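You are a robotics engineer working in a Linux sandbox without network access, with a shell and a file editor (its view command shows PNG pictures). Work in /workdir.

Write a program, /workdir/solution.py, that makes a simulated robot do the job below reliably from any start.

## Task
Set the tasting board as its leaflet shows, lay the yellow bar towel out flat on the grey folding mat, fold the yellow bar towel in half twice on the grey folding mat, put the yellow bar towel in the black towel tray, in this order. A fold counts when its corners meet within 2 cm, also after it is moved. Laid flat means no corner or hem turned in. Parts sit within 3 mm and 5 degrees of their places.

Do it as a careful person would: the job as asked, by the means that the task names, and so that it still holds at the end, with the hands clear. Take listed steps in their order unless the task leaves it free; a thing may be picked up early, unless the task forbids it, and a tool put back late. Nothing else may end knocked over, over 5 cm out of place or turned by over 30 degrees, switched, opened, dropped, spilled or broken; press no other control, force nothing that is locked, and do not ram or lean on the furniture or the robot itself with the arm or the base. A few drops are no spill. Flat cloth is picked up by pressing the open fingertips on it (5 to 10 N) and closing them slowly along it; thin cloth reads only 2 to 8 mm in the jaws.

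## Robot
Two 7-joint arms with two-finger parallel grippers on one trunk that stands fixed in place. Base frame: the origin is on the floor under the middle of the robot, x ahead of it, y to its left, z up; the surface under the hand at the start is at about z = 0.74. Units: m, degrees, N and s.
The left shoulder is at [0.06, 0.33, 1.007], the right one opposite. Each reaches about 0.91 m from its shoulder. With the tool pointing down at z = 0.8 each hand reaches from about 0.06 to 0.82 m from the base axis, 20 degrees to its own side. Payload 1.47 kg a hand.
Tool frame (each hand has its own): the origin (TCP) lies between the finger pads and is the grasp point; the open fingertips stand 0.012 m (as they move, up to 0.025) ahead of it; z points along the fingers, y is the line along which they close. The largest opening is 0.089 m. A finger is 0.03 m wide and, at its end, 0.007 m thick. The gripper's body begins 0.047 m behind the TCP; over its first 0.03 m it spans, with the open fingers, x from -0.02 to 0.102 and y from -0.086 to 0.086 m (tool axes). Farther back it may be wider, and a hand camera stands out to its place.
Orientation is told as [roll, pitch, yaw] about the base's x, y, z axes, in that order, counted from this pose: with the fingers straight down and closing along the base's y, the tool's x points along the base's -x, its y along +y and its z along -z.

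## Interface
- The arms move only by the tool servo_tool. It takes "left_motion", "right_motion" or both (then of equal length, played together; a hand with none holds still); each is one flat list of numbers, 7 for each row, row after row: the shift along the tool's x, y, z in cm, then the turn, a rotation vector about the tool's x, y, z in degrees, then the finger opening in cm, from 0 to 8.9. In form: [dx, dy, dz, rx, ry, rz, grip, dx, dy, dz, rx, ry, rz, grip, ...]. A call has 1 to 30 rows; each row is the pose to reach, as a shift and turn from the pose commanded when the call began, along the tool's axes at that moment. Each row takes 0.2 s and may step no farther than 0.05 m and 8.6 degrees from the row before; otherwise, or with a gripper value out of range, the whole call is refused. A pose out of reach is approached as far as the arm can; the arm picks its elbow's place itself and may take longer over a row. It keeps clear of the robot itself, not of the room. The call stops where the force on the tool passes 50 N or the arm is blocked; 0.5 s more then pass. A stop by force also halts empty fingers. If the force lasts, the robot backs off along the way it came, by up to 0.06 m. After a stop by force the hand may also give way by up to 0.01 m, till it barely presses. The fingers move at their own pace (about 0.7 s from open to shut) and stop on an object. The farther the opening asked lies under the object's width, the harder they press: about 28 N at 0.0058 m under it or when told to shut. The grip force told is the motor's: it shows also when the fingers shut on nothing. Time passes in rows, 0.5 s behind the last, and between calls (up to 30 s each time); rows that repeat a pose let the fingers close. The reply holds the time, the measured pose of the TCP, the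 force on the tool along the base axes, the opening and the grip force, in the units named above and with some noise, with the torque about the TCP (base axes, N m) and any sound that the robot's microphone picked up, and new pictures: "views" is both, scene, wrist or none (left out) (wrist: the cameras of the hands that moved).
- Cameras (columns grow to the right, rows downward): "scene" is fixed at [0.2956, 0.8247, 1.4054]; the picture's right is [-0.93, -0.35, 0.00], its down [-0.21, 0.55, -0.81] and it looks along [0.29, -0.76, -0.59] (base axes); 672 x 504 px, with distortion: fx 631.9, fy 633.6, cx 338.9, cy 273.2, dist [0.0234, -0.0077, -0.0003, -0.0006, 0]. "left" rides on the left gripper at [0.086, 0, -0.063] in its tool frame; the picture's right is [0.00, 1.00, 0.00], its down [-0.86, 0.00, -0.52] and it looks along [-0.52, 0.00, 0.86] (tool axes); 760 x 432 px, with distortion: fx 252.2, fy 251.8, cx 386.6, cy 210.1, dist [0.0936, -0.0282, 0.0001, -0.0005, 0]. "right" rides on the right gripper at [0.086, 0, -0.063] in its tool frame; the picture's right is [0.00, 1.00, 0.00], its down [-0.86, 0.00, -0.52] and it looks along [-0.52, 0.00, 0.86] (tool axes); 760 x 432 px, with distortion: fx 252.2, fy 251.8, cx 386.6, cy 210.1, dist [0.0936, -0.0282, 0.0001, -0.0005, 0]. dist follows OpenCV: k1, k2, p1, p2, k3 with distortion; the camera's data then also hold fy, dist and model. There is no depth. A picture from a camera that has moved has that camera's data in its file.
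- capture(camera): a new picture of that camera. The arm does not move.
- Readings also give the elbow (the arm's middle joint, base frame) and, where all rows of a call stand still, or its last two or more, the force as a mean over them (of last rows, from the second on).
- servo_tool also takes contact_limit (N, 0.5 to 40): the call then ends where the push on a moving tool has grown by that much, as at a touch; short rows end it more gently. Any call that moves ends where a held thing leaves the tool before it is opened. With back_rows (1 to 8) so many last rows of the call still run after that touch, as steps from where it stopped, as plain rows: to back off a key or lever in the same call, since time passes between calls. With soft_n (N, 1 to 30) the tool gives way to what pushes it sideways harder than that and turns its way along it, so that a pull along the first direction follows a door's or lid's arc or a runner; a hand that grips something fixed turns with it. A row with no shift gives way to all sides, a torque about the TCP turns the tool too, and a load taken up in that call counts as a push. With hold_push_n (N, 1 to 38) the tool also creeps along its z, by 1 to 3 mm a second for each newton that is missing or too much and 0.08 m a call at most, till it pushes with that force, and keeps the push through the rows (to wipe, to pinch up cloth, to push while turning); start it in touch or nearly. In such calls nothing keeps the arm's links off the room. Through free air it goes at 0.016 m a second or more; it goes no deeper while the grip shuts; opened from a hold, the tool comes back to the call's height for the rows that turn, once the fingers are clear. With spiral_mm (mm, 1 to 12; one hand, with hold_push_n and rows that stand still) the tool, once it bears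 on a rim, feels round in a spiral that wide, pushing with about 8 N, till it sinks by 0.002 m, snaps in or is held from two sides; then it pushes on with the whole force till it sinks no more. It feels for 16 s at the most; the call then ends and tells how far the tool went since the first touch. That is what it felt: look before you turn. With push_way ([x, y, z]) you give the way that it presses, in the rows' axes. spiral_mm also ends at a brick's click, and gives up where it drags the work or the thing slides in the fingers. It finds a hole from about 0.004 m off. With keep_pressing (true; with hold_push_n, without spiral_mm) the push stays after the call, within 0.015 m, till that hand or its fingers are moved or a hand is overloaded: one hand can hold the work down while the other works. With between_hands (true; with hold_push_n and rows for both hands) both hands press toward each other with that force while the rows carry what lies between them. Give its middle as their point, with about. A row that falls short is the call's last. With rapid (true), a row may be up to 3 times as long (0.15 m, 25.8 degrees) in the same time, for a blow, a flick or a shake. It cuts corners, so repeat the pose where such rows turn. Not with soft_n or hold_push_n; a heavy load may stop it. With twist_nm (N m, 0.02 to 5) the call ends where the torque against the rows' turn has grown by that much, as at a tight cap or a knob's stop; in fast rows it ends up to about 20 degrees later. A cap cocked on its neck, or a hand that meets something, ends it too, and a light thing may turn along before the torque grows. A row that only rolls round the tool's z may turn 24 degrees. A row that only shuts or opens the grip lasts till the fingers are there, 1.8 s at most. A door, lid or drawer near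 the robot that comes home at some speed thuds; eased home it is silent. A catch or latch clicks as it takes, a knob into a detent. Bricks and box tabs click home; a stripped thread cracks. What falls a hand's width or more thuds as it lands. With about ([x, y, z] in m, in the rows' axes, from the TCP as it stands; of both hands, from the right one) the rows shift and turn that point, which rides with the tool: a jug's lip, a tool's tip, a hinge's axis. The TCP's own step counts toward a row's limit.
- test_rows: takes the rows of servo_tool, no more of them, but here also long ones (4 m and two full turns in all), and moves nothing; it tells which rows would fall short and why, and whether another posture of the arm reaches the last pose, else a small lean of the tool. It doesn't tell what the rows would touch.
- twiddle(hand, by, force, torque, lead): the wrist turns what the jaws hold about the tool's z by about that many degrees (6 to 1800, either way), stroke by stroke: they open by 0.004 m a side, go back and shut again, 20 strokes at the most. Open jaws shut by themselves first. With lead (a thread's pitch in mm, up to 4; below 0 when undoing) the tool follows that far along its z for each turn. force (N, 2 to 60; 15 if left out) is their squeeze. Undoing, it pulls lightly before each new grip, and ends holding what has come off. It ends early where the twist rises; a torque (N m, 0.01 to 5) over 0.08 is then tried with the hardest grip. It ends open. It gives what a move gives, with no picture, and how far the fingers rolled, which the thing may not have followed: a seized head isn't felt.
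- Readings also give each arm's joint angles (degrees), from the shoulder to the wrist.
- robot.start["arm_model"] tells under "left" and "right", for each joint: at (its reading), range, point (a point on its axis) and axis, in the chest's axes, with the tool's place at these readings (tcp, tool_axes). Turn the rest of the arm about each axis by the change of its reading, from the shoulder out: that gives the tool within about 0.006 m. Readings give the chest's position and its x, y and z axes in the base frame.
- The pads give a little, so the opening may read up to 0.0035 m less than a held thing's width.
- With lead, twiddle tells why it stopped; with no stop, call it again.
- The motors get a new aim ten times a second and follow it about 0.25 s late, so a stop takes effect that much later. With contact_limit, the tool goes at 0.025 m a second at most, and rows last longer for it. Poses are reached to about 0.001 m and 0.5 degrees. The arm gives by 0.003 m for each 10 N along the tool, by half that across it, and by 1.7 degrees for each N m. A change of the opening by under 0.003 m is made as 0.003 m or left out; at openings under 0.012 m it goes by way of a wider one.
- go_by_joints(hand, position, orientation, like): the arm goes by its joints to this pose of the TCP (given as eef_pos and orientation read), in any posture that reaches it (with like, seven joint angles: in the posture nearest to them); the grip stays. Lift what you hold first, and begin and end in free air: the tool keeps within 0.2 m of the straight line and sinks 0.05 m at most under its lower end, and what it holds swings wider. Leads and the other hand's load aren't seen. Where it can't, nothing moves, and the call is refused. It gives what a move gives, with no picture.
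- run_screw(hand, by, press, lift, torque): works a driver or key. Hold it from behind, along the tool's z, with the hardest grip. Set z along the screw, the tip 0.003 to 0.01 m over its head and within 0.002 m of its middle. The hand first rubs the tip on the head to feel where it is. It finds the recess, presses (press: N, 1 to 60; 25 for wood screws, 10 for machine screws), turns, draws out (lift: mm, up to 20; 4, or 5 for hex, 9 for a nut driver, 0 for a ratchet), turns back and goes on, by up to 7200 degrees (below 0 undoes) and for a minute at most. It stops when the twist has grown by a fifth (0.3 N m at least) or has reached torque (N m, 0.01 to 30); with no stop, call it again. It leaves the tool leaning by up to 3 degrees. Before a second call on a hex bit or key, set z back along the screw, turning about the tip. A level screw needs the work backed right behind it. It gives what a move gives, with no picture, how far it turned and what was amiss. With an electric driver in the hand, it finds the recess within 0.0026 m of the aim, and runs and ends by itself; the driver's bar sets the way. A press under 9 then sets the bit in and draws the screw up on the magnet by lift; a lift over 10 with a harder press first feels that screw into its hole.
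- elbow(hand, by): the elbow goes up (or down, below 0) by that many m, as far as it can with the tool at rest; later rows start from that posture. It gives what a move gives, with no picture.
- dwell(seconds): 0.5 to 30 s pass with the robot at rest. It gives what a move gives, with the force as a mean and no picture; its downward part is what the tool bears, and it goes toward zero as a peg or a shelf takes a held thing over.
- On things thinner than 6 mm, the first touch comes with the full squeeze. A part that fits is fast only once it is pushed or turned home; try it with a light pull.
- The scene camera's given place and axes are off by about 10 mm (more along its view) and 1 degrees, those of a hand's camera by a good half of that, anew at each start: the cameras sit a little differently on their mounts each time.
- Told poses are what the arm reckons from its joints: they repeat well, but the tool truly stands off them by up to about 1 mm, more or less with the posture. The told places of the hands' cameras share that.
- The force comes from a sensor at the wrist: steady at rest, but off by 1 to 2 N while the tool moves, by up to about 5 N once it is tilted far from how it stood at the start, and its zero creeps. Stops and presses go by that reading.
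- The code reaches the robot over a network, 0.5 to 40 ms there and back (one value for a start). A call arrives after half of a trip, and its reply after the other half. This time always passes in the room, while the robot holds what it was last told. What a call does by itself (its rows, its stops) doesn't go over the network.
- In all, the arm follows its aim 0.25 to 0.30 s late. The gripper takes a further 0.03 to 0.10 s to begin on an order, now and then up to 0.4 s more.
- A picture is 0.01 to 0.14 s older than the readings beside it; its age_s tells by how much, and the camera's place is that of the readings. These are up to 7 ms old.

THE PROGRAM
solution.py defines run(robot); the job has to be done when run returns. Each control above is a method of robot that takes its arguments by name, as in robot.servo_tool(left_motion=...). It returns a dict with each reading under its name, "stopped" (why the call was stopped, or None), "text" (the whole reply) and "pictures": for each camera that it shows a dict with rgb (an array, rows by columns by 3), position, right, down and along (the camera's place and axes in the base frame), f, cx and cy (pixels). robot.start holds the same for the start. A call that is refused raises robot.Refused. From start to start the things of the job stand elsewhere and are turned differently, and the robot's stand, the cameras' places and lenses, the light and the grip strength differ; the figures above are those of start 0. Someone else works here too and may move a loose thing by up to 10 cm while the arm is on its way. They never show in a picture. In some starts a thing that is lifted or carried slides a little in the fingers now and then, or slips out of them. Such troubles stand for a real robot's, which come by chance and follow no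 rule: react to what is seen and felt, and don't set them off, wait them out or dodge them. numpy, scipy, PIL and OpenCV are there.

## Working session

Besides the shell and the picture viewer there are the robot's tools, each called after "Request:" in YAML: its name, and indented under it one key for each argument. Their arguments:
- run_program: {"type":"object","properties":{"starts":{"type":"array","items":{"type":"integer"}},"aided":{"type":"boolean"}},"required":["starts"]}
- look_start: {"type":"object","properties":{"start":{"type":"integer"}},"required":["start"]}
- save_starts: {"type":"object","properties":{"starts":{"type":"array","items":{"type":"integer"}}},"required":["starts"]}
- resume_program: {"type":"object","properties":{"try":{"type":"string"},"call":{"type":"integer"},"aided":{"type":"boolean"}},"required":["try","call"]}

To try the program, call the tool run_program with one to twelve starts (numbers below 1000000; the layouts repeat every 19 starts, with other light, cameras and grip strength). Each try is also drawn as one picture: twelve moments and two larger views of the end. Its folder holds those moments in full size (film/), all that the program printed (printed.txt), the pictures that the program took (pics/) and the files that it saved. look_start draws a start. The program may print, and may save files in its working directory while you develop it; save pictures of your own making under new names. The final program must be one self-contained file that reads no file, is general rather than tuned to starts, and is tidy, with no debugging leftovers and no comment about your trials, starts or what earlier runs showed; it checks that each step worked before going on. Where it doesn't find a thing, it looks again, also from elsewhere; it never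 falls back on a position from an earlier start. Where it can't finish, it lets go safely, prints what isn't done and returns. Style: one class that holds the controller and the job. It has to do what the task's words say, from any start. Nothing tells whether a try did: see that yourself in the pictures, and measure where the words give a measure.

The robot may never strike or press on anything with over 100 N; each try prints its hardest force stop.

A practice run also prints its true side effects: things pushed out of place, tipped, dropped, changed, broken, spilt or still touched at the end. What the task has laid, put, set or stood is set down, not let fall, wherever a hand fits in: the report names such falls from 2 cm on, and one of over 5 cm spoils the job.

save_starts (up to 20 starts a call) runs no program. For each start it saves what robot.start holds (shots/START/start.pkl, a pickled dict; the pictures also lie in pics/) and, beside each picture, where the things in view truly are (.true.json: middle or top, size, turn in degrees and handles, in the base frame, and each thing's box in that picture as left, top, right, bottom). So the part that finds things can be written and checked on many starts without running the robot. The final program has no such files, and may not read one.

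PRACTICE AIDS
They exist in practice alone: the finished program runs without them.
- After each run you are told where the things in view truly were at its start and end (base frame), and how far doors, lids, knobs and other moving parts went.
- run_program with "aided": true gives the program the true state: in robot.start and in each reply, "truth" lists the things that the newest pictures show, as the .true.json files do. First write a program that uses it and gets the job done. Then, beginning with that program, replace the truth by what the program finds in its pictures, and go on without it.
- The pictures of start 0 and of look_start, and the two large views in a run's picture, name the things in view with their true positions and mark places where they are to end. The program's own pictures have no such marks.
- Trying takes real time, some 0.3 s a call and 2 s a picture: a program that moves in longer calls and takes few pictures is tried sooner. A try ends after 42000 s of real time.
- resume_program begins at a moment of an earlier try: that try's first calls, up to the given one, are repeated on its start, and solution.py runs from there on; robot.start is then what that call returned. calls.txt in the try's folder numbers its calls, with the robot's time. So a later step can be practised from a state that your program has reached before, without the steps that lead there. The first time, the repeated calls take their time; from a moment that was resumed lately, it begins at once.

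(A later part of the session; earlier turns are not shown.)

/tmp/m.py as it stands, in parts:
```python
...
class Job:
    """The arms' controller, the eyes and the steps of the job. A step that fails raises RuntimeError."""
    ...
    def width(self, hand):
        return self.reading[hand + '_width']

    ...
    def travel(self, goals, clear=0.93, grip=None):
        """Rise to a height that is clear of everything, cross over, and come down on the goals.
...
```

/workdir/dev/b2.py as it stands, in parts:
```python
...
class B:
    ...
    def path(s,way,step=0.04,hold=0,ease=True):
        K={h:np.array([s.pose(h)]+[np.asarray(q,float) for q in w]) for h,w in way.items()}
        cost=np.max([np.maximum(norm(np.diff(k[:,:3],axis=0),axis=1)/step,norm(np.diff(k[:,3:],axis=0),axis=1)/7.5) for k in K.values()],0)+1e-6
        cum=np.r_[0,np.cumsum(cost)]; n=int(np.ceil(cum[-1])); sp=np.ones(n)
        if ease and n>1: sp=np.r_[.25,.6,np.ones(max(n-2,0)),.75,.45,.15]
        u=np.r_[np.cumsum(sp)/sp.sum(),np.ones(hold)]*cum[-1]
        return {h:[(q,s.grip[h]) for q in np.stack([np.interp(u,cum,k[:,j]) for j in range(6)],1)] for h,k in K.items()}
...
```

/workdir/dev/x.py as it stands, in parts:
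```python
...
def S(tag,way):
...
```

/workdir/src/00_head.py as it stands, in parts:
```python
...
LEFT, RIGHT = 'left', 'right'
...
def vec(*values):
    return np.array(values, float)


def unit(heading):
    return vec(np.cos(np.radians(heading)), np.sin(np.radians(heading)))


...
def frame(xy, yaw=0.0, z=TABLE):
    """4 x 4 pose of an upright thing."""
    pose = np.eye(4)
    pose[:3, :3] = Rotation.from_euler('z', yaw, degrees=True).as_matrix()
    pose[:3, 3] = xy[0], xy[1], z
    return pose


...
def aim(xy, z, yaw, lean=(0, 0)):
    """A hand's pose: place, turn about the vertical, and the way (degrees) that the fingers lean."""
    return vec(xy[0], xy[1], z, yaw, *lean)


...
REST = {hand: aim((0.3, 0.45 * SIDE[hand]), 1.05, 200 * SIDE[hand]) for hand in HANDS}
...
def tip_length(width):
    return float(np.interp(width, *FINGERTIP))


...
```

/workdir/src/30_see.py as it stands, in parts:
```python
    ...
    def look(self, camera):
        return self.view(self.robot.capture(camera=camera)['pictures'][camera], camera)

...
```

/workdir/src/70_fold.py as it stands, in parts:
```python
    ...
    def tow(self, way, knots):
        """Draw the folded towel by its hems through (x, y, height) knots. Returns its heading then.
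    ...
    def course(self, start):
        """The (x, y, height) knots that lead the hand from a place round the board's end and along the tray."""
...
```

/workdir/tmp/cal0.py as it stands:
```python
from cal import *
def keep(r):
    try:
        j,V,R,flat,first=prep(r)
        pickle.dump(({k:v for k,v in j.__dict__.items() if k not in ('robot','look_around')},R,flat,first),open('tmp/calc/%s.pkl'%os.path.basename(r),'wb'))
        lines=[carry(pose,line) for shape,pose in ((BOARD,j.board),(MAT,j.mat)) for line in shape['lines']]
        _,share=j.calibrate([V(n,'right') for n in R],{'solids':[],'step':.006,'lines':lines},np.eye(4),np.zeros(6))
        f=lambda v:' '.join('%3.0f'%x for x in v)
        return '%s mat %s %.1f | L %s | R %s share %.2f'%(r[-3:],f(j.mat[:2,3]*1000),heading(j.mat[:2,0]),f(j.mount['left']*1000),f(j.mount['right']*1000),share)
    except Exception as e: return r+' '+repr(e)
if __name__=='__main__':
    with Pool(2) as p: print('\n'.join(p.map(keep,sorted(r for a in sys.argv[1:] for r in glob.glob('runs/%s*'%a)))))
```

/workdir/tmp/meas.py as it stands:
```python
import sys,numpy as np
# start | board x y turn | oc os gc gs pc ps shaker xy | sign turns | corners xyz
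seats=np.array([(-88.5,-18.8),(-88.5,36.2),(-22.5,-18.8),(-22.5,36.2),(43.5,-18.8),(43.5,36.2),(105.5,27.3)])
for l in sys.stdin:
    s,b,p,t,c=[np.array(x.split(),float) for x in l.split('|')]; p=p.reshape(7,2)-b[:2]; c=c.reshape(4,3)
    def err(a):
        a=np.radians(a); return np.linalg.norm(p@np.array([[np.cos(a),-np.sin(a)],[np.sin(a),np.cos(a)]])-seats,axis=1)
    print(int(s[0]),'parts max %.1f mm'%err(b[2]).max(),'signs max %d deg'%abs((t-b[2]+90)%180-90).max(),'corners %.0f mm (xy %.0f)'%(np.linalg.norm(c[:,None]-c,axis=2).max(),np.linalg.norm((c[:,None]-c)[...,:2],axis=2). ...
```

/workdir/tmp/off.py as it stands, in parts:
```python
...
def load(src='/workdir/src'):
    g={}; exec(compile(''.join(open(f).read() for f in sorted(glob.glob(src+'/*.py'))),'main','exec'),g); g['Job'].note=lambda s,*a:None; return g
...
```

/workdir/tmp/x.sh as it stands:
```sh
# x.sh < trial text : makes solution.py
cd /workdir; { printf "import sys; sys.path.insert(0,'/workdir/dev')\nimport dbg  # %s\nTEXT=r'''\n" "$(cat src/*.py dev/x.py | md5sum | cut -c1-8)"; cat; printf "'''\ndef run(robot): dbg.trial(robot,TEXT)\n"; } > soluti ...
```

Request:
run_program:
  starts: [621,623,631,632,633,634,635,636,637,638,639,642]

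```text
start 621: the program ran to its end; ended at 702 s after 363 calls; force stops 0; side effects: none; picture: runs/204_start621/film.png
truly, at the start (base frame, m): tasting board middle [0.476, 0.223, 0.752], turned -80.0 degrees; orange tasting cup middle [0.277, 0.144, 0.766], turned -23.0 degrees; orange name sign middle [0.293, 0.399, 0.78], turned -146.0 degrees; green tasting cup middle [0.369, 0.413, 0.766], turned 51.0 degrees; green name sign middle [0.306, 0.223, 0.78], turned 56.0 degrees; purple tasting cup middle [0.354, 0.3, 0.766], turned 95.0 degrees; purple name sign middle [0.352, 0.132, 0.78], turned -29.0 degrees; cocoa shaker middle [0.522, 0.398, 0.769], turned -54.0 degrees; yellow bar towel middle [0.67, -0.105, 0.744], its own corners [[0.625, 0.082, 0.741], [0.694, -0.058, 0.743], [0.687, -0.191, 0.743], [0.621, 0.015, 0.742]], 44% lying open; grey folding mat top [0.42, -0.15, 0.74], turned 90.0 degrees; black towel tray inside top [0.67, 0.305, 0.744], turned 90.0 degrees
truly, at the end (base frame, m): tasting board middle [0.476, 0.223, 0.752], turned -80.0 degrees; orange tasting cup middle [0.443, 0.307, 0.778], turned -63.0 degrees; orange name sign middle [0.496, 0.316, 0.789], turned 100.0 degrees; green tasting cup middle [0.455, 0.242, 0.778], turned -48.0 degrees; green name sign middle [0.508, 0.251, 0.789], turned -80.0 degrees; purple tasting cup middle [0.467, 0.176, 0.778], turned 25.0 degrees; purple name sign middle [0.521, 0.186, 0.789], turned -79.0 degrees; cocoa shaker middle [0.523, 0.124, 0.781], turned -144.0 degrees; yellow bar towel middle [0.67, 0.317, 0.749], its own corners [[0.731, 0.414, 0.753], [0.729, 0.415, 0.752], [0.734, 0.416, 0.747], [0.733, 0.416, 0.745]], 27% lying open; grey folding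 mat top [0.42, -0.15, 0.74], turned 90.0 degrees; black towel tray inside top [0.67, 0.305, 0.744], turned 90.0 degrees; orange t-shirt middle [0.41, -0.555, 0.749], its own corners (two of the hem, then the upper outer ends) [[0.438, -0.54, 0.748], [0.516, -0.461, 0.755], [0.49, -0.78, 0.741], [0.511, -0.488, 0.748]], the middle of its top edge [0.534, -0.525, 0.742], 46% lying open

start 623: the program ran to its end; ended at 966 s after 487 calls; force stops 0; side effects: none; picture: runs/204_start623/film.png
truly, at the start (base frame, m): tasting board middle [0.427, 0.113, 0.752], turned 83.0 degrees; orange tasting cup middle [0.428, 0.308, 0.766], turned -7.0 degrees; orange name sign middle [0.235, 0.349, 0.78], turned -15.0 degrees; green tasting cup middle [0.411, 0.382, 0.766], turned -86.0 degrees; green name sign middle [0.223, 0.194, 0.78], turned -130.0 degrees; purple tasting cup middle [0.265, 0.286, 0.766], turned 77.0 degrees; purple name sign middle [0.267, 0.117, 0.78], turned 54.0 degrees; cocoa shaker middle [0.35, 0.406, 0.769], turned -18.0 degrees; yellow bar towel middle [0.656, -0.05, 0.744], its own corners [[0.609, 0.137, 0.741], [0.68, 0.0, 0.743], [0.676, -0.131, 0.743], [0.607, 0.07, 0.742]], 44% lying open; grey folding mat top [0.37, -0.15, 0.74], turned 90.0 degrees; black towel tray inside top [0.62, 0.305, 0.744], turned 90.0 degrees; short post middle [0.475, 0.775, 0.779], turned 90.0 degrees; valve rod middle [0.55, 0.75, 0.781], turned -90.0 degrees; valve stand middle [0.55, 0.75, 0.753], turned 90.0 degrees; water glass lid middle [0.64, 0.74, 0.747], turned -90.0 degrees; large shelf middle [0.6, 0.875, 0.75], turned -90.0 degrees
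truly, at the end (base frame, m): tasting board middle [0.44, 0.155, 0.752], turned 78.0 degrees; orange tasting cup middle [0.44, 0.064, 0.778], turned -65.0 degrees; orange name sign middle [0.386, 0.076, 0.789], turned -101.0 degrees; green tasting cup middle [0.453, 0.129, 0.778], turned 95.0 degrees; green name sign middle [0.4, 0.141, 0.789], turned 78.0 degrees; purple tasting cup middle [0.466, 0.194, 0.778], turned -15.0 degrees; purple name sign middle [0.412, 0.205, 0.789], turned 79.0 degrees; cocoa shaker middle [0.433, 0.264, 0.781], turned -130.0 degrees; yellow bar towel middle [0.62, 0.317, 0.748], its own corners [[0.685, 0.413, 0.753], [0.683, 0.413, 0.752], [0.682, 0.416, 0.747], [0.681, 0.415, 0.745]], 27% lying open; grey folding mat top [0.37, -0.15, 0.74], turned 90.0 degrees; black towel tray inside top [0.62, 0.305, 0.744], turned 90.0 degrees; orange t-shirt middle [0.36, -0.555, 0.749], its own corners (two of the hem, then the upper outer ends) [[0.388, -0.54, 0.748], [0.465, -0.461, 0.755], [0.44, -0.78, 0.741], [0.461, -0.488, 0.748]], the middle of its top edge [0.484, -0.524, 0.742], 46% lying open

start 631: the program ran to its end; ended at 729 s after 381 calls; force stops 0; side effects: none; picture: runs/204_start631/film.png
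truly, at the start (base frame, m): tasting board middle [0.545, 0.254, 0.752], turned -91.0 degrees; orange tasting cup middle [0.428, 0.137, 0.766], turned 104.0 degrees; orange name sign middle [0.337, 0.277, 0.78], turned -70.0 degrees; green tasting cup middle [0.415, 0.376, 0.766], turned -69.0 degrees; green name sign middle [0.43, 0.064, 0.78], turned -18.0 degrees; purple tasting cup middle [0.448, 0.215, 0.766], turned 86.0 degrees; purple name sign middle [0.389, 0.293, 0.78], turned 67.0 degrees; cocoa shaker middle [0.351, 0.099, 0.769], turned -8.0 degrees; yellow bar towel middle [0.739, -0.107, 0.744], its own corners [[0.697, 0.081, 0.741], [0.761, -0.061, 0.743], [0.754, -0.193, 0.744], [0.694, 0.014, 0.742]], 44% lying open; grey folding mat top [0.47, -0.2, 0.74], turned 90.0 degrees; black towel tray inside top [0.72, 0.255, 0.744], turned 90.0 degrees; black towel tray middle [0.72, 0.255, 0.752], turned -90.0 degrees
truly, at the end (base frame, m): tasting board middle [0.545, 0.254, 0.752], turned -90.0 degrees; orange tasting cup middle [0.527, 0.342, 0.778], turned -107.0 degrees; orange name sign middle [0.582, 0.342, 0.789], turned 89.0 degrees; green tasting cup middle [0.527, 0.277, 0.778], turned -169.0 degrees; green name sign middle [0.582, 0.276, 0.789], turned -90.0 degrees; purple tasting cup middle [0.526, 0.211, 0.778], turned 15.0 degrees; purple name sign middle [0.581, 0.21, 0.789], turned -90.0 degrees; cocoa shaker middle [0.572, 0.149, 0.781], turned -58.0 degrees; yellow bar towel middle [0.718, 0.267, 0.749], its own corners [[0.778, 0.367, 0.754], [0.776, 0.365, 0.752], [0.779, 0.366, 0.748], [0.779, 0.365, 0.747]], 26% lying open; grey folding mat top [0.47, -0.2, 0.74], turned 90.0 degrees; black towel tray inside top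 [0.72, 0.255, 0.744], turned 90.0 degrees; orange t-shirt middle [0.46, -0.605, 0.749], its own corners (two of the hem, then the upper outer ends) [[0.488, -0.589, 0.748], [0.566, -0.511, 0.755], [0.54, -0.829, 0.741], [0.561, -0.538, 0.748]], the middle of its top edge [0.584, -0.574, 0.742], 46% lying open

start 632: the program ran to its end; ended at 726 s after 376 calls; force stops 0; side effects: none; picture: runs/204_start632/film.png
truly, at the start (base frame, m): tasting board middle [0.421, 0.145, 0.752], turned -84.0 degrees; orange tasting cup middle [0.258, 0.206, 0.766], turned 91.0 degrees; orange name sign middle [0.282, 0.427, 0.78], turned -8.0 degrees; green tasting cup middle [0.235, 0.364, 0.766], turned -144.0 degrees; green name sign middle [0.314, 0.289, 0.78], turned 112.0 degrees; purple tasting cup middle [0.261, 0.136, 0.766], turned 3.0 degrees; purple name sign middle [0.318, 0.133, 0.78], turned -104.0 degrees; cocoa shaker middle [0.342, 0.428, 0.769], turned -96.0 degrees; yellow bar towel middle [0.634, -0.072, 0.744], its own corners [[0.592, 0.116, 0.741], [0.657, -0.024, 0.743], [0.652, -0.154, 0.743], [0.588, 0.049, 0.742]], 44% lying open; grey folding mat top [0.37, -0.15, 0.74], turned 90.0 degrees; black towel tray inside top [0.62, 0.305, 0.744], turned 90.0 degrees; black towel tray middle [0.62, 0.305, 0.752], turned -90.0 degrees
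truly, at the end (base frame, m): tasting board middle [0.41, 0.183, 0.752], turned -81.0 degrees; orange tasting cup middle [0.378, 0.267, 0.778], turned 70.0 degrees; orange name sign middle [0.433, 0.276, 0.789], turned -81.0 degrees; green tasting cup middle [0.388, 0.202, 0.778], turned 125.0 degrees; green name sign middle [0.442, 0.211, 0.789], turned 98.0 degrees; purple tasting cup middle [0.398, 0.137, 0.778], turned -37.0 degrees; purple name sign middle [0.452, 0.145, 0.789], turned -81.0 degrees; cocoa shaker middle [0.452, 0.083, 0.781], turned 163.0 degrees; yellow bar towel middle [0.618, 0.315, 0.749], its own corners [[0.682, 0.416, 0.751], [0.683, 0.411, 0.747], [0.681, 0.413, 0.746], [0.682, 0.41, 0.745]], 27% lying open; grey folding mat top [0.37, -0.15, 0.74], turned 90.0 degrees; black towel tray inside top [0.62, 0.305, 0.744], turned 90.0 degrees; orange t-shirt middle [0.36, -0.555, 0.749], its own corners (two of the hem, then the upper outer ends) [[0.388, -0.54, 0.748], [0.465, -0.461, 0.755], [0.44, -0.78, 0.741], [0.461, -0.488, 0.748]], the middle of its top edge [0.484, -0.525, 0.742], 46% lying open

start 633: the program ran to its end; ended at 692 s after 359 calls; force stops 0; side effects: none; picture: runs/204_start633/film.png
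truly, at the start (base frame, m): tasting board middle [0.515, 0.138, 0.752], turned -86.0 degrees; orange tasting cup middle [0.405, 0.16, 0.766], turned 90.0 degrees; orange name sign middle [0.317, 0.201, 0.78], turned 88.0 degrees; green tasting cup middle [0.399, 0.271, 0.766], turned 36.0 degrees; green name sign middle [0.315, 0.119, 0.78], turned -28.0 degrees; purple tasting cup middle [0.337, 0.366, 0.766], turned 32.0 degrees; purple name sign middle [0.382, 0.072, 0.78], turned 135.0 degrees; cocoa shaker middle [0.328, 0.055, 0.769], turned 174.0 degrees; yellow bar towel middle [0.711, -0.095, 0.744], its own corners [[0.67, 0.093, 0.741], [0.736, -0.049, 0.743], [0.727, -0.177, 0.743], [0.666, 0.026, 0.742]], 44% lying open; grey folding mat top [0.47, -0.2, 0.74], turned 90.0 degrees; black towel tray inside top [0.72, 0.255, 0.744], turned 90.0 degrees; black towel tray middle [0.72, 0.255, 0.752], turned -90.0 degrees
truly, at the end (base frame, m): tasting board middle [0.515, 0.138, 0.752], turned -86.0 degrees; orange tasting cup middle [0.491, 0.226, 0.778], turned 34.0 degrees; orange name sign middle [0.545, 0.229, 0.789], turned 94.0 degrees; green tasting cup middle [0.495, 0.159, 0.778], turned -39.0 degrees; green name sign middle [0.55, 0.163, 0.789], turned -86.0 degrees; purple tasting cup middle [0.501, 0.094, 0.778], turned -63.0 degrees; purple name sign middle [0.555, 0.097, 0.789], turned 94.0 degrees; cocoa shaker middle [0.55, 0.036, 0.781], turned 138.0 degrees; yellow bar towel middle [0.72, 0.265, 0.749], its own corners [[0.789, 0.362, 0.75], [0.786, 0.362, 0.747], [0.784, 0.36, 0.746], [0.785, 0.358, 0.745]], 27% lying open; grey folding mat top [0.47, -0.2, 0.74], turned 90.0 degrees; black towel tray inside top [0.72, 0.255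, 0.744], turned 90.0 degrees; orange t-shirt middle [0.46, -0.605, 0.749], its own corners (two of the hem, then the upper outer ends) [[0.488, -0.589, 0.748], [0.566, -0.511, 0.755], [0.54, -0.829, 0.741], [0.561, -0.538, 0.748]], the middle of its top edge [0.584, -0.574, 0.742], 46% lying open

start 634: the program ran to its end; ended at 705 s after 367 calls; force stops 0; side effects: none; picture: runs/204_start634/film.png
truly, at the start (base frame, m): tasting board middle [0.421, 0.279, 0.752], turned -91.0 degrees; orange tasting cup middle [0.309, 0.239, 0.766], turned 108.0 degrees; orange name sign middle [0.333, 0.335, 0.78], turned -93.0 degrees; green tasting cup middle [0.313, 0.411, 0.766], turned 69.0 degrees; green name sign middle [0.232, 0.25, 0.78], turned 50.0 degrees; purple tasting cup middle [0.257, 0.324, 0.766], turned 100.0 degrees; purple name sign middle [0.232, 0.141, 0.78], turned 171.0 degrees; cocoa shaker middle [0.306, 0.131, 0.769], turned -51.0 degrees; yellow bar towel middle [0.601, -0.068, 0.744], its own corners [[0.566, 0.121, 0.741], [0.628, -0.02, 0.743], [0.617, -0.151, 0.744], [0.56, 0.054, 0.742]], 44% lying open; grey folding mat top [0.37, -0.15, 0.74], turned 90.0 degrees; black towel tray inside top [0.62, 0.305, 0.744], turned 90.0 degrees; black towel tray middle [0.62, 0.305, 0.752], turned -90.0 degrees
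truly, at the end (base frame, m): tasting board middle [0.421, 0.279, 0.752], turned -91.0 degrees; orange tasting cup middle [0.404, 0.368, 0.778], turned -143.0 degrees; orange name sign middle [0.459, 0.368, 0.789], turned -91.0 degrees; green tasting cup middle [0.403, 0.302, 0.778], turned -39.0 degrees; green name sign middle [0.459, 0.302, 0.789], turned -91.0 degrees; purple tasting cup middle [0.403, 0.236, 0.778], turned 9.0 degrees; purple name sign middle [0.457, 0.236, 0.789], turned 89.0 degrees; cocoa shaker middle [0.447, 0.174, 0.781], turned -101.0 degrees; yellow bar towel middle [0.619, 0.311, 0.749], its own corners [[0.681, 0.413, 0.751], [0.683, 0.403, 0.752], [0.682, 0.409, 0.747], [0.682, 0.405, 0.745]], 27% lying open; grey folding mat top [0.37, -0.15, 0.74], turned 90.0 degrees; black towel tray inside top [0.62, 0.305, 0.744], turned 90.0 degrees; orange t-shirt middle [0.36, -0.555, 0.749], its own corners (two of the hem, then the upper outer ends) [[0.388, -0.54, 0.748], [0.466, -0.461, 0.755], [0.44, -0.78, 0.741], [0.461, -0.488, 0.748]], the middle of its top edge [0.484, -0.525, 0.742], 46% lying open

start 635: the program ran to its end; ended at 716 s after 372 calls; force stops 0; side effects: none; picture: runs/204_start635/film.png
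truly, at the start (base frame, m): tasting board middle [0.465, 0.11, 0.752], turned 91.0 degrees; orange tasting cup middle [0.345, 0.154, 0.766], turned 91.0 degrees; orange name sign middle [0.254, 0.303, 0.78], turned 66.0 degrees; green tasting cup middle [0.35, 0.36, 0.766], turned 62.0 degrees; green name sign middle [0.287, 0.183, 0.78], turned -108.0 degrees; purple tasting cup middle [0.352, 0.242, 0.766], turned 69.0 degrees; purple name sign middle [0.3, 0.071, 0.78], turned -131.0 degrees; cocoa shaker middle [0.363, 0.087, 0.769], turned 92.0 degrees; yellow bar towel middle [0.706, -0.099, 0.744], its own corners [[0.659, 0.087, 0.741], [0.73, -0.049, 0.743], [0.726, -0.18, 0.743], [0.657, 0.02, 0.742]], 44% lying open; grey folding mat top [0.42, -0.2, 0.74], turned 90.0 degrees; black towel tray inside top [0.67, 0.255, 0.744], turned 90.0 degrees; black towel tray middle [0.67, 0.255, 0.752], turned -90.0 degrees
truly, at the end (base frame, m): tasting board middle [0.468, 0.15, 0.752], turned 87.0 degrees; orange tasting cup middle [0.483, 0.062, 0.778], turned 36.0 degrees; orange name sign middle [0.429, 0.064, 0.789], turned -93.0 degrees; green tasting cup middle [0.485, 0.127, 0.778], turned -42.0 degrees; green name sign middle [0.431, 0.129, 0.789], turned -92.0 degrees; purple tasting cup middle [0.488, 0.192, 0.778], turned -4.0 degrees; purple name sign middle [0.433, 0.195, 0.789], turned -93.0 degrees; cocoa shaker middle [0.445, 0.256, 0.781], turned 19.0 degrees; yellow bar towel middle [0.669, 0.267, 0.749], its own corners [[0.727, 0.369, 0.752], [0.723, 0.367, 0.751], [0.725, 0.369, 0.747], [0.726, 0.367, 0.745]], 26% lying open; grey folding mat top [0.42, -0.2, 0.74], turned 90.0 degrees; black towel tray inside top [0.67, 0.255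, 0.744], turned 90.0 degrees; orange t-shirt middle [0.41, -0.605, 0.749], its own corners (two of the hem, then the upper outer ends) [[0.438, -0.589, 0.748], [0.516, -0.511, 0.755], [0.49, -0.829, 0.741], [0.511, -0.538, 0.748]], the middle of its top edge [0.534, -0.574, 0.742], 46% lying open

start 636: the program ran to its end; ended at 1427 s after 726 calls; force stops 0; side effects: none; picture: runs/204_start636/film.png
truly, at the start (base frame, m): tasting board middle [0.518, 0.248, 0.752], turned -92.0 degrees; orange tasting cup middle [0.353, 0.201, 0.766], turned -138.0 degrees; orange name sign middle [0.346, 0.299, 0.78], turned -169.0 degrees; green tasting cup middle [0.313, 0.466, 0.766], turned -25.0 degrees; green name sign middle [0.413, 0.378, 0.78], turned 6.0 degrees; purple tasting cup middle [0.333, 0.362, 0.766], turned 90.0 degrees; purple name sign middle [0.432, 0.468, 0.78], turned -89.0 degrees; cocoa shaker middle [0.423, 0.198, 0.769], turned 157.0 degrees; yellow bar towel middle [0.701, -0.027, 0.744], its own corners [[0.671, 0.163, 0.741], [0.722, 0.019, 0.743], [0.711, -0.111, 0.744], [0.661, 0.096, 0.742]], 44% lying open; grey folding mat top [0.47, -0.1, 0.74], turned 90.0 degrees; black towel tray inside top [0.72, 0.355, 0.744], turned 90.0 degrees; black towel tray middle [0.72, 0.355, 0.752], turned -90.0 degrees
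truly, at the end (base frame, m): tasting board middle [0.518, 0.248, 0.752], turned -92.0 degrees; orange tasting cup middle [0.502, 0.338, 0.778], turned -30.0 degrees; orange name sign middle [0.557, 0.335, 0.789], turned -91.0 degrees; green tasting cup middle [0.5, 0.271, 0.778], turned -146.0 degrees; green name sign middle [0.555, 0.269, 0.789], turned -92.0 degrees; purple tasting cup middle [0.498, 0.206, 0.778], turned -12.0 degrees; purple name sign middle [0.552, 0.203, 0.789], turned -91.0 degrees; cocoa shaker middle [0.541, 0.142, 0.781], turned 85.0 degrees; yellow bar towel middle [0.469, -0.131, 0.741], its own corners [[0.326, 0.077, 0.745], [0.597, 0.079, 0.746], [0.603, -0.332, 0.749], [0.37, -0.297, 0.742]], 98% lying open; grey folding mat top [0.47, -0.1, 0.74], turned 90.0 degrees; black towel tray inside top [0.719, 0.365, 0.744], turned 91.0 degrees; orange t-shirt middle [0.46, -0.505, 0.749], its own corners (two of the hem, then the upper outer ends) [[0.488, -0.49, 0.748], [0.565, -0.411, 0.753], [0.54, -0.73, 0.741], [0.56, -0.438, 0.747]], the middle of its top edge [0.583, -0.474, 0.742], 46% lying open
Not done: lay the towel out, fold the towel twice, put the towel in the tray (the towel does not lie flat).

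start 637: the program ran to its end; ended at 725 s after 376 calls; force stops 0; side effects: none; picture: runs/204_start637/film.png
truly, at the start (base frame, m): tasting board middle [0.486, 0.294, 0.752], turned -89.0 degrees; orange tasting cup middle [0.341, 0.262, 0.766], turned 4.0 degrees; orange name sign middle [0.287, 0.499, 0.78], turned -151.0 degrees; green tasting cup middle [0.387, 0.455, 0.766], turned 87.0 degrees; green name sign middle [0.279, 0.342, 0.78], turned -30.0 degrees; purple tasting cup middle [0.381, 0.349, 0.766], turned 175.0 degrees; purple name sign middle [0.312, 0.405, 0.78], turned -96.0 degrees; cocoa shaker middle [0.355, 0.18, 0.769], turned -150.0 degrees; yellow bar towel middle [0.679, -0.006, 0.745], its own corners [[0.632, 0.18, 0.741], [0.7, 0.043, 0.743], [0.699, -0.085, 0.743], [0.629, 0.113, 0.742]], 43% lying open; grey folding mat top [0.42, -0.1, 0.74], turned 90.0 degrees; black towel tray inside top [0.67, 0.355, 0.744], turned 90.0 degrees; black towel tray middle [0.67, 0.355, 0.752], turned -90.0 degrees
truly, at the end (base frame, m): tasting board middle [0.486, 0.294, 0.752], turned -89.0 degrees; orange tasting cup middle [0.466, 0.382, 0.778], turned 108.0 degrees; orange name sign middle [0.52, 0.382, 0.789], turned -89.0 degrees; green tasting cup middle [0.467, 0.316, 0.778], turned -21.0 degrees; green name sign middle [0.522, 0.317, 0.789], turned -89.0 degrees; purple tasting cup middle [0.469, 0.25, 0.778], turned 87.0 degrees; purple name sign middle [0.523, 0.251, 0.789], turned 92.0 degrees; cocoa shaker middle [0.516, 0.189, 0.781], turned 151.0 degrees; yellow bar towel middle [0.668, 0.364, 0.749], its own corners [[0.73, 0.463, 0.752], [0.733, 0.457, 0.753], [0.73, 0.465, 0.747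], [0.73, 0.463, 0.745]], 27% lying open; grey folding mat top [0.42, -0.1, 0.74], turned 90.0 degrees; black towel tray inside top [0.67, 0.355, 0.744], turned 90.0 degrees; orange t-shirt middle [0.41, -0.505, 0.749], its own corners (two of the hem, then the upper outer ends) [[0.438, -0.489, 0.748], [0.516, -0.411, 0.755], [0.49, -0.729, 0.741], [0.511, -0.438, 0.748]], the middle of its top edge [0.534, -0.474, 0.742], 46% lying open

start 638: the program ran to its end; ended at 819 s after 429 calls; force stops 0; side effects: none; picture: runs/204_start638/film.png
truly, at the start (base frame, m): tasting board middle [0.471, 0.188, 0.752], turned 88.0 degrees; orange tasting cup middle [0.364, 0.15, 0.766], turned 101.0 degrees; orange name sign middle [0.449, 0.388, 0.78], turned -35.0 degrees; green tasting cup middle [0.309, 0.344, 0.766], turned -4.0 degrees; green name sign middle [0.372, 0.064, 0.78], turned 63.0 degrees; purple tasting cup middle [0.343, 0.27, 0.766], turned 88.0 degrees; purple name sign middle [0.296, 0.179, 0.78], turned 118.0 degrees; cocoa shaker middle [0.313, 0.058, 0.769], turned -15.0 degrees; yellow bar towel middle [0.706, -0.099, 0.744], its own corners [[0.659, 0.087, 0.741], [0.73, -0.049, 0.743], [0.726, -0.18, 0.743], [0.657, 0.02, 0.742]], 44% lying open; grey folding mat top [0.42, -0.2, 0.74], turned 90.0 degrees; black towel tray inside top [0.67, 0.255, 0.744], turned 90.0 degrees; black towel tray middle [0.67, 0.255, 0.752], turned -90.0 degrees
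truly, at the end (base frame, m): tasting board middle [0.471, 0.188, 0.752], turned 88.0 degrees; orange tasting cup middle [0.486, 0.099, 0.778], turned 39.0 degrees; orange name sign middle [0.432, 0.101, 0.789], turned -93.0 degrees; green tasting cup middle [0.489, 0.165, 0.778], turned -74.0 degrees; green name sign middle [0.434, 0.167, 0.789], turned 88.0 degrees; purple tasting cup middle [0.492, 0.231, 0.778], turned 5.0 degrees; purple name sign middle [0.437, 0.233, 0.789], turned 87.0 degrees; cocoa shaker middle [0.449, 0.294, 0.781], turned 122.0 degrees; yellow bar towel middle [0.672, 0.267, 0.749], its own corners [[0.736, 0.362, 0.753], [0.738, 0.362, 0.752], [0.742, 0.358, 0.746], [0.736, 0.36, 0.745]], 27% lying open; grey folding mat top [0.42, -0.2, 0.74], turned 90.0 degrees; black towel tray inside top [0.67, 0.255, 0.744], turned 90.0 degrees; orange t-shirt middle [0.41, -0.605, 0.749], its own corners (two of the hem, then the upper outer ends) [[0.438, -0.589, 0.748], [0.516, -0.511, 0.755], [0.49, -0.829, 0.741], [0.511, -0.538, 0.748]], the middle of its top edge [0.534, -0.574, 0.742], 46% lying open

start 639: the program ran to its end; ended at 738 s after 378 calls; force stops 0; side effects: none; picture: runs/204_start639/film.png
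truly, at the start (base frame, m): tasting board middle [0.417, 0.297, 0.752], turned -92.0 degrees; orange tasting cup middle [0.38, 0.105, 0.766], turned 64.0 degrees; orange name sign middle [0.212, 0.338, 0.78], turned 77.0 degrees; green tasting cup middle [0.287, 0.378, 0.766], turned 44.0 degrees; green name sign middle [0.229, 0.111, 0.78], turned 90.0 degrees; purple tasting cup middle [0.227, 0.197, 0.766], turned 23.0 degrees; purple name sign middle [0.309, 0.3, 0.78], turned -16.0 degrees; cocoa shaker middle [0.291, 0.116, 0.769], turned -162.0 degrees; yellow bar towel middle [0.608, -0.062, 0.744], its own corners [[0.593, 0.13, 0.741], [0.637, -0.019, 0.743], [0.611, -0.149, 0.744], [0.579, 0.064, 0.742]], 44% lying open; grey folding mat top [0.37, -0.15, 0.74], turned 90.0 degrees; black towel tray inside top [0.62, 0.305, 0.744], turned 90.0 degrees; black towel tray middle [0.62, 0.305, 0.752], turned -90.0 degrees
truly, at the end (base frame, m): tasting board middle [0.417, 0.297, 0.752], turned -92.0 degrees; orange tasting cup middle [0.402, 0.386, 0.778], turned -169.0 degrees; orange name sign middle [0.457, 0.384, 0.789], turned 88.0 degrees; green tasting cup middle [0.4, 0.321, 0.778], turned 122.0 degrees; green name sign middle [0.455, 0.319, 0.789], turned -92.0 degrees; purple tasting cup middle [0.398, 0.255, 0.778], turned -29.0 degrees; purple name sign middle [0.452, 0.253, 0.789], turned -92.0 degrees; cocoa shaker middle [0.44, 0.191, 0.781], turned 146.0 degrees; yellow bar towel middle [0.619, 0.315, 0.749], its own corners [[0.683, 0.413, 0.757], [0.681, 0.412, 0.755], [0.681, 0.414, 0.748], [0.681, 0.413, 0.745]], 27% lying open; grey folding mat top [0.37, -0.15, 0.74], turned 90.0 degrees; black towel tray inside top [0.62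, 0.305, 0.744], turned 90.0 degrees; orange t-shirt middle [0.36, -0.555, 0.749], its own corners (two of the hem, then the upper outer ends) [[0.388, -0.54, 0.748], [0.466, -0.461, 0.755], [0.44, -0.78, 0.741], [0.461, -0.488, 0.748]], the middle of its top edge [0.484, -0.525, 0.742], 46% lying open

start 642: the program ran to its end; ended at 858 s after 446 calls; force stops 0; side effects: none; picture: runs/204_start642/film.png
truly, at the start (base frame, m): tasting board middle [0.427, 0.114, 0.752], turned 83.0 degrees; orange tasting cup middle [0.428, 0.308, 0.766], turned -7.0 degrees; orange name sign middle [0.234, 0.349, 0.78], turned -15.0 degrees; green tasting cup middle [0.41, 0.382, 0.766], turned -86.0 degrees; green name sign middle [0.223, 0.194, 0.78], turned -130.0 degrees; purple tasting cup middle [0.265, 0.286, 0.766], turned 77.0 degrees; purple name sign middle [0.267, 0.117, 0.78], turned 54.0 degrees; cocoa shaker middle [0.35, 0.406, 0.769], turned -18.0 degrees; yellow bar towel middle [0.656, -0.049, 0.744], its own corners [[0.609, 0.137, 0.741], [0.68, 0.001, 0.743], [0.676, -0.13, 0.743], [0.607, 0.07, 0.742]], 44% lying open; grey folding mat top [0.37, -0.15, 0.74], turned 90.0 degrees; black towel tray inside top [0.62, 0.305, 0.744], turned 90.0 degrees; black towel tray middle [0.62, 0.305, 0.752], turned -90.0 degrees
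truly, at the end (base frame, m): tasting board middle [0.437, 0.157, 0.752], turned 79.0 degrees; orange tasting cup middle [0.437, 0.068, 0.778], turned -69.0 degrees; orange name sign middle [0.384, 0.078, 0.789], turned -101.0 degrees; green tasting cup middle [0.449, 0.132, 0.778], turned -136.0 degrees; green name sign middle [0.396, 0.143, 0.789], turned 79.0 degrees; purple tasting cup middle [0.463, 0.196, 0.778], turned -15.0 degrees; purple name sign middle [0.409, 0.207, 0.789], turned 79.0 degrees; cocoa shaker middle [0.43, 0.266, 0.781], turned -129.0 degrees; yellow bar towel middle [0.619, 0.315, 0.749], its own corners [[0.679, 0.414, 0.754], [0.676, 0.414, 0.753], [0.678, 0.417, 0.747], [0.678, 0.415, 0.745]], 26% lying open; grey folding mat top [0.37, -0.15, 0.74], turned 90.0 degrees; black towel tray inside top [0.62, 0.305, 0.744], turned 90.0 degrees; orange t-shirt middle [0.36, -0.555, 0.749], its own corners (two of the hem, then the upper outer ends) [[0.388, -0.539, 0.748], [0.466, -0.461, 0.755], [0.44, -0.779, 0.741], [0.461, -0.488, 0.748]], the middle of its top edge [0.484, -0.524, 0.742], 46% lying open
```

```bash
cd /workdir && python tmp/meas.py <<'E'
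621|476 223 -80|443 307 496 316 455 242 508 251 467 176 521 186 523 124|100 -80 -79|731 414 753 729 415 752 734 416 747 733 416 745
623|440 155 78|440 64 386 76 453 129 400 141 466 194 412 205 433 264|-101 78 79|685 413 753 683 413 752 682 416 747 681 415 745
631|545 254 -90|527 342 582 342 527 277 582 276 526 211 581 210 572 149|89 -90 -90|778 367 754 776 365 752 779 366 748 779 365 747
632|410 183 -81|378 267 433 276 388 202 442 211 398 137 452 145 452 83|-81 98 -81|682 416 751 683 411 747 681 413 746 682 410 745
633|515 138 -86|491 226 545 229 495 159 550 163 501 94 555 97 550 36|94 -86 94|789 362 750 786 362 747 784 360 746 785 358 745
634|421 279 -91|404 368 459 368 403 302 459 302 403 236 457 236 447 174|-91 -91 89|681 413 751 683 403 752 682 409 747 682 405 745
635|468 150 87|483 62 429 64 485 127 431 129 488 192 433 195 445 256|-93 -92 -93|727 369 752 723 367 751 725 369 747 726 367 745
637|486 294 -89|466 382 520 382 467 316 522 317 469 250 523 251 516 189|-89 -89 92|730 463 752 733 457 753 730 465 747 730 463 745
638|471 188 88|486 99 432 101 489 165 434 167 492 231 437 233 449 294|-93 88 87|736 362 753 738 362 752 742 358 746 736 360 745
639|417 297 -92|402 386 457 384 400 321 455 319 398 255 452 253 440 191|88 -92 -92|683 413 757 681 412 755 681 414 748 681 413 745
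642|437 157 79|437 68 384 78 449 132 396 143 463 196 409 207 430 266|-101 79 79|679 414 754 676 414 753 678 417 747 678 415 745
E
for s in 636 623 642; do echo $s; ls runs/204_start$s/pics/*.png | xargs -n1 basename | sed 's/_\(.\).*/\1/' | awk '$1+0>190' | tr '\n' ' '; echo; done
cat > tmp/seq2.py <<'E'
import sys,glob,json,cv2,os,numpy as np
def lev(c,f,area=((.17,.87),(-.45,.5)),cell=.0036):
    im=cv2.imread(f)
    xs,ys=(np.arange(a,b,cell/2)[::-1] for a,b in area); P=np.stack(np.broadcast_arrays(xs[:,None],ys[None],.743),-1)-c['position']
    s=P@np.array([c['right'],c['down'],c['along']]).T; x,y=s[...,0]/s[...,2],s[...,1]/s[...,2]; r=np.minimum(x*x+y*y,3); g=1+c['dist'][0]*r+c['dist'][1]*r*r
    o=cv2.remap(im,np.float32(c.get('f',c.get('fx'))*x*g+c['cx']),np.float32(c['fy']*y*g+c['cy']),cv2.INTER_LINEAR)
    return cv2.resize(o,None,fx=.5,fy=.5,interpolation=cv2.INTER_AREA)
T=[]; kw=eval(sys.argv[1])
for r in sys.argv[2:]:
  for f in sorted(glob.glob(r+'/pics/*.png')):
    n=int(os.path.basename(f)[:3]); c=json.load(open(f[:-3]+'json')); c=c.get('camera',c)
    if n>235 and c['position'][2]>1.1 and abs(c['along'][1])<.2 and c['along'][2]<-.95:
        im=lev(c,f,**kw); cv2.putText(im,r[-3:]+' %d'%n,(3,12),0,.4,(0,0,255),1); T.append(im)
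while len(T)%6: T.append(T[0]*0)
cv2.imwrite('tmp/a.png',np.vstack([np.hstack(T[i:i+6]) for i in range(0,len(T),6)]))
E
python tmp/seq2.py {} runs/204_start636
```

```text
621 parts max 2.2 mm signs max 1 deg corners 8 mm (xy 5)
623 parts max 2.2 mm signs max 1 deg corners 9 mm (xy 4)
631 parts max 0.9 mm signs max 1 deg corners 7 mm (xy 3)
632 parts max 1.5 mm signs max 1 deg corners 8 mm (xy 6)
633 parts max 1.9 mm signs max 0 deg corners 8 mm (xy 6)
634 parts max 1.8 mm signs max 0 deg corners 10 mm (xy 10)
635 parts max 1.8 mm signs max 1 deg corners 7 mm (xy 4)
637 parts max 1.3 mm signs max 1 deg corners 10 mm (xy 9)
638 parts max 1.6 mm signs max 1 deg corners 10 mm (xy 7)
639 parts max 1.5 mm signs max 0 deg corners 12 mm (xy 2)
642 parts max 2.3 mm signs max 0 deg corners 9 mm (xy 4)
636
193l 196r 199r 201r 203r 205r 207r 216r 221l 229r 250r 253r 261l 276r 278r 299r 301r 303l 304r 317r 320l 339l 341l 360r 363l 366l 382l 384l 386l 389r 392l 407r 410r 418l 426l 459r 461r 466l 474l 481r 514r 516r 519r 527l 542r 544r 547r 554l 564r 567r 570r 577l 589r 591r 596l 603r 618r 621r 640r 642r 657r 659r 663l 670r 685r 687r 690r 697l 711r 713r 732r 734r 749r 751r 754r 761l 769l 784r 786r 
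623
191l 194l 199l 202l 206l 208l 210l 212l 215l 217l 219l 233l 235l 237l 251l 254l 259l 267l 271l 274l 279l 287l 291l 294l 299l 307l 311l 313l 315l 317l 320l 326l 329l 331l 333l 336l 339r 341r 344r 346r 348r 350r 355l 362r 383r 386r 394l 410r 412r 433r 435r 437l 438r 450r 453l 471l 474l 494r 497l 499l 515l 518l 527l 530l 532l 534l 537l 540l 
642
191l 193l 195l 208l 211l 216l 225l 228l 231l 237l 245l 248l 251l 257l 265l 269l 271l 273l 275l 279l 284l 287l 289l 292l 294l 298r 301r 303r 306r 308r 310r 314l 322r 341r 344r 352l 368r 370r 392r 394r 396l 397r 409r 412l 430l 432l 451r 456l 458l 474l 476l 484l 486l 488l 491l 493l 495l 
```

View /workdir/tmp/a.png

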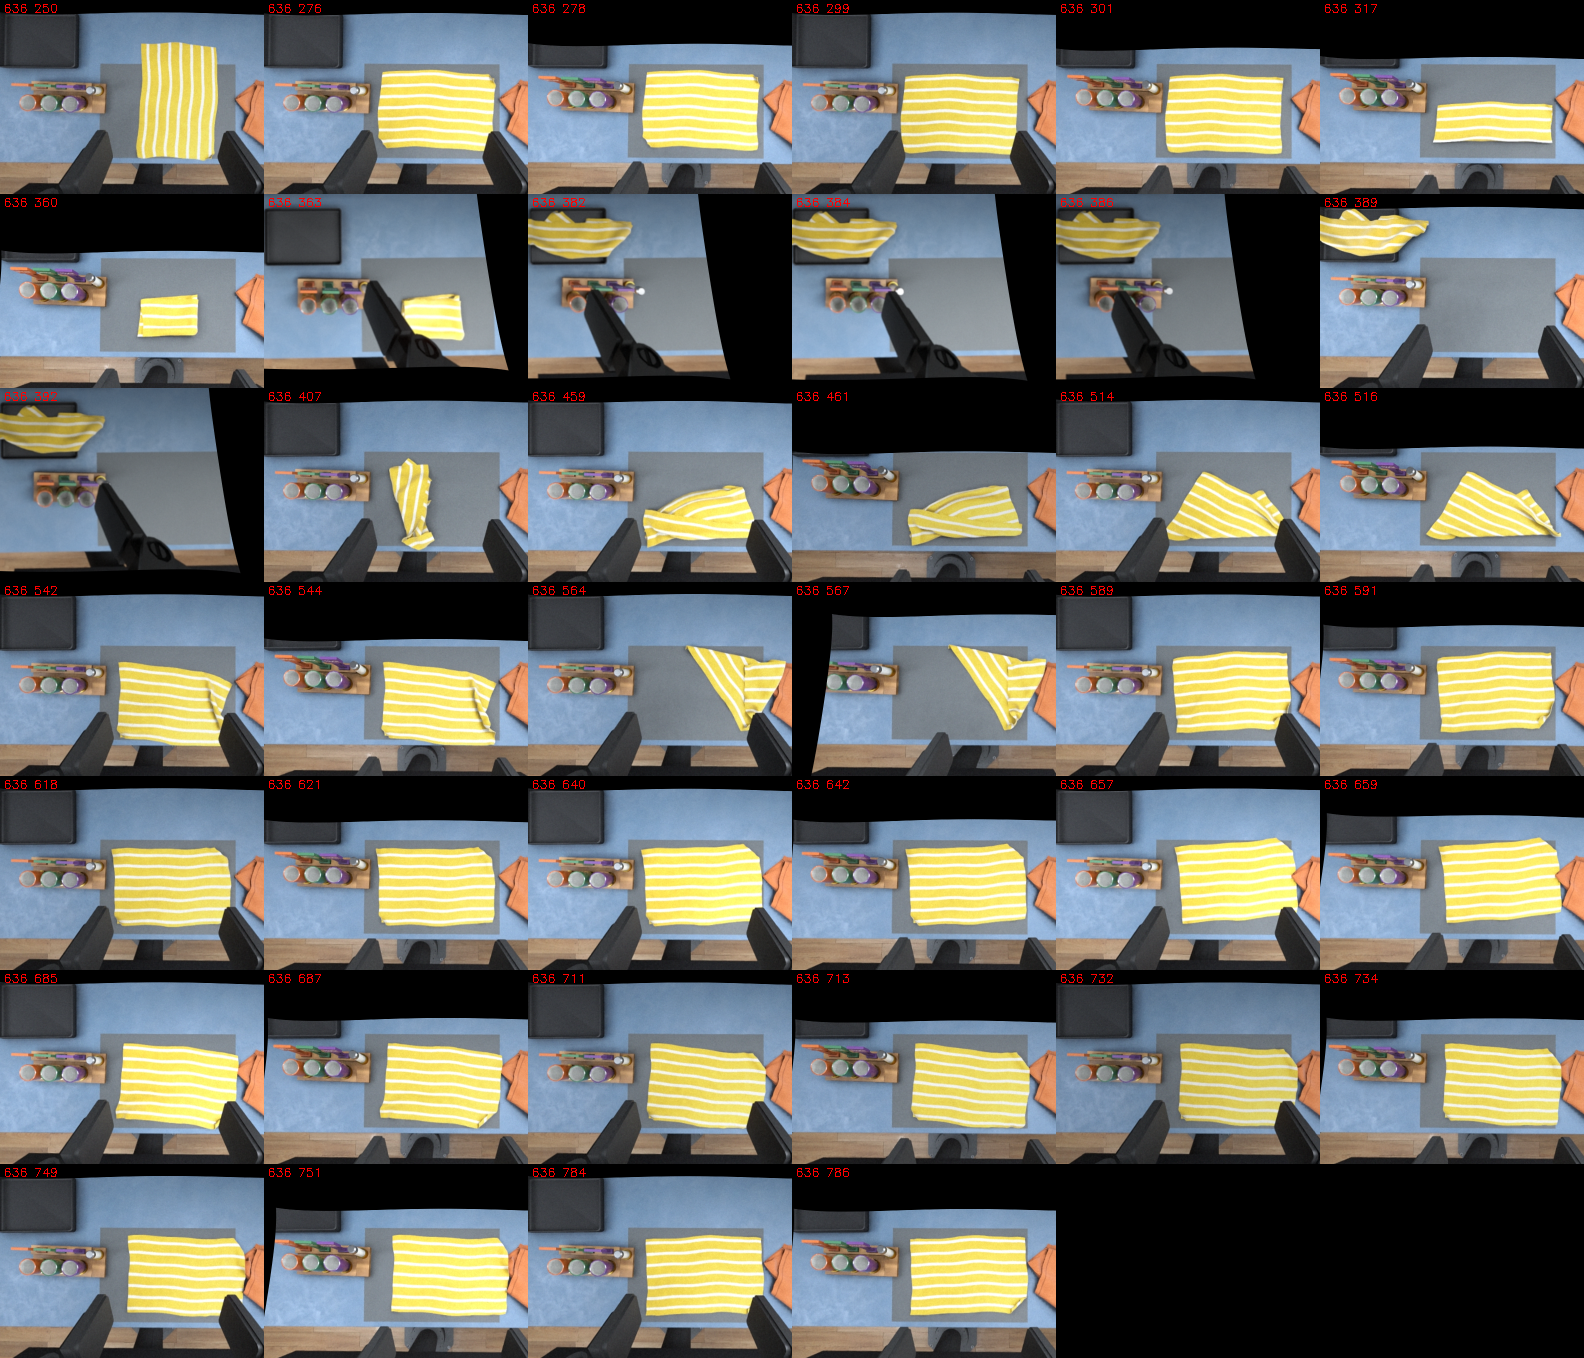

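```bash
cd /workdir && python - <<'E'
import glob,os
r='runs/204_start636'
P=sorted(os.path.basename(f) for f in glob.glob(r+'/pics/*.png'))[3:]
L=[l.split() for l in open(r+'/calls.txt') if l.split() and l.split()[0].isdigit()]
it=iter(P)
for l in L:
    p=next(it) if l[-1]=='capture' else ''
    if 316<=int(l[0])<=345: print(*l,p)
E
grep -h " hems \| towed " runs/1[4-9]*/log.txt runs/20*/log.txt | awk '{printf "%s%s ", ($2=="hems"?"|":">"), $NF}'; OMP_NUM_THREADS=1 python tmp/cal0.py 204_start636
```

```text
316 597.4 s servo_tool 
317 599.4 s go_by_joints 
318 599.4 s capture 363_left.png
319 603.8 s servo_tool 
320 603.8 s capture 366_left.png
321 605.5 s servo_tool 
322 607.7 s servo_tool 
323 610.9 s servo_tool 
324 612.6 s servo_tool 
325 615.0 s servo_tool 
326 621.5 s servo_tool 
327 628.2 s servo_tool 
328 630.6 s servo_tool 
329 632.1 s servo_tool 
330 634.1 s servo_tool 
331 636.0 s servo_tool 
332 638.0 s servo_tool 
333 640.7 s servo_tool 
334 642.5 s go_by_joints 
335 642.5 s capture 382_left.png
336 644.8 s servo_tool 
337 644.8 s capture 384_left.png
338 647.2 s servo_tool 
339 647.2 s capture 386_left.png
340 651.0 s servo_tool 
341 652.9 s go_by_joints 
342 652.9 s capture 389_right.png
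343 656.6 s servo_tool 
344 658.2 s go_by_joints 
345 658.2 s capture 392_left.png
|9.2 >9.2 |8.4 >7.6 |7.3 >6.8 |9.9 >9.9 |6.7 >5.9 |10.1 >6.3 |7.7 >6.7 |7.6 >6.9 |6.8 >6.4 |9.2 >8.8 |7.1 >6.7 |6.0 >5.2 |10.5 >9.3 |7.2 >6.7 |6.8 >6.4 |6.7 >6.3 |7.1 >6.3 |6.8 >6.5 |9.6 >9.6 |10.8 >10.0 |6.6 >6.6 |6.0 >5.2 |4.8 >4.8 |5.2 >4.8 |4.8 >4.8 >0.355] |6.0 >4.8 >0.255] |4.7 >4.7 |6.1 >5.1 |4.8 >4.8 |6.3 >6.1 |6.0 >6.0 |4.8 >4.8 |6.4 >6.4 |6.7 >6.5 |4.8 >4.8 |8.5 >7.6 |8.4 >7.6 |7.5 >7.3 |7.7 >6.8 |7.6 >6.8 |8.0 >7.3 |7.5 >6.7 |8.8 >8.2 |7.6 >6.8 |6.9 >6.3 |7.9 >7.2 |7.6 >7.2 |5.2 >4.8 |7.2 >6.8 |7.6 >7.1 |7.6 >6.7 |7.6 >7.3 |7.2 >6.9 |8.0 >7.3 |7.5 >7.3 |7.4 >7.0 |4.9 >4.9 |7.6 >7.2 |8.5 >7.6 |11.6 >3.2 |7.6 |6.8 |7.2 >6.8 |7.6 >7.1 |7.7 >6.7 |6.8 >6.4 |7.6 >7.2 |7.6 >6.9 |7.5 >7.1 |7.6 >6.8 |6.0 >6.0 |7.7 >7.3 |7.2 >6.7 |4.0 >4.0 >6.0 >5.7 >0.205] |10.0 |8.4 >7.2 |7.1 >6.9 |7.5 >7.3 |7.2 >6.7 |4.7 >4.7 |7.5 >6.7 |7.2 >6.8 |6.5 >6.0 |8.0 >7.2 |7.2 >6.8 |6.4 >6.0 |7.6 >6.9 |7.1 >6.3 >6.0 |9.9 |7.5 |6.8 >6.5 |9.9 |7.1 >6.5 |11.6 |10.5 |7.5 >6.8 |8.2 >7.1 |10.9 >6.8 |10.5 >7.1 |7.6 >6.8 |7.6 >6.9 636 mat 469 -99 -0.0 | L   9   7   9  -1   1  -4 | R   7  -3  -5  -2   4   3 share 0.72
```

```bash
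cd /workdir && sh tmp/x.sh <<'E'
st=pickle.load(open('/workdir/tmp/calc/204_start636.pkl','rb'))[0]
for k in ('mount','board','mat','parts','greys'): setattr(j,k,st[k])
j.mount[RIGHT]=vec(7,-3,-5,-2,4,3)/1000; j.tray=frame((.72,.355),0); j.grip[LEFT]=0
S('held',90); j.look(LEFT)
j.travel({RIGHT:aim(vec(.42,-.2)-(.1,0),.96,-180,(25,10))}); j.look(RIGHT); j.travel({RIGHT:REST[RIGHT]})
tool=j.tool(LEFT); rear=(tool[:3,3]+tool[:3,2]*tip_length(0))[:2]; way=j.told[LEFT][3]-90; log(rear,way)
plain=Job.sweep
def sweep(s,ways,**kw):
    (hand,poses),=ways.items()
    for k in range(0,len(poses),16):
        ok=plain(s,{hand:poses[k:k+16]},**{**kw,'rest':1}); log('w %.1f'%(j.width(LEFT)*1000),j.told[LEFT][:3]); j.look(LEFT)
    return ok
Job.sweep=sweep
j.tow(way,j.course(rear-.01*unit(way)))
E
```

```text
(no output)
```

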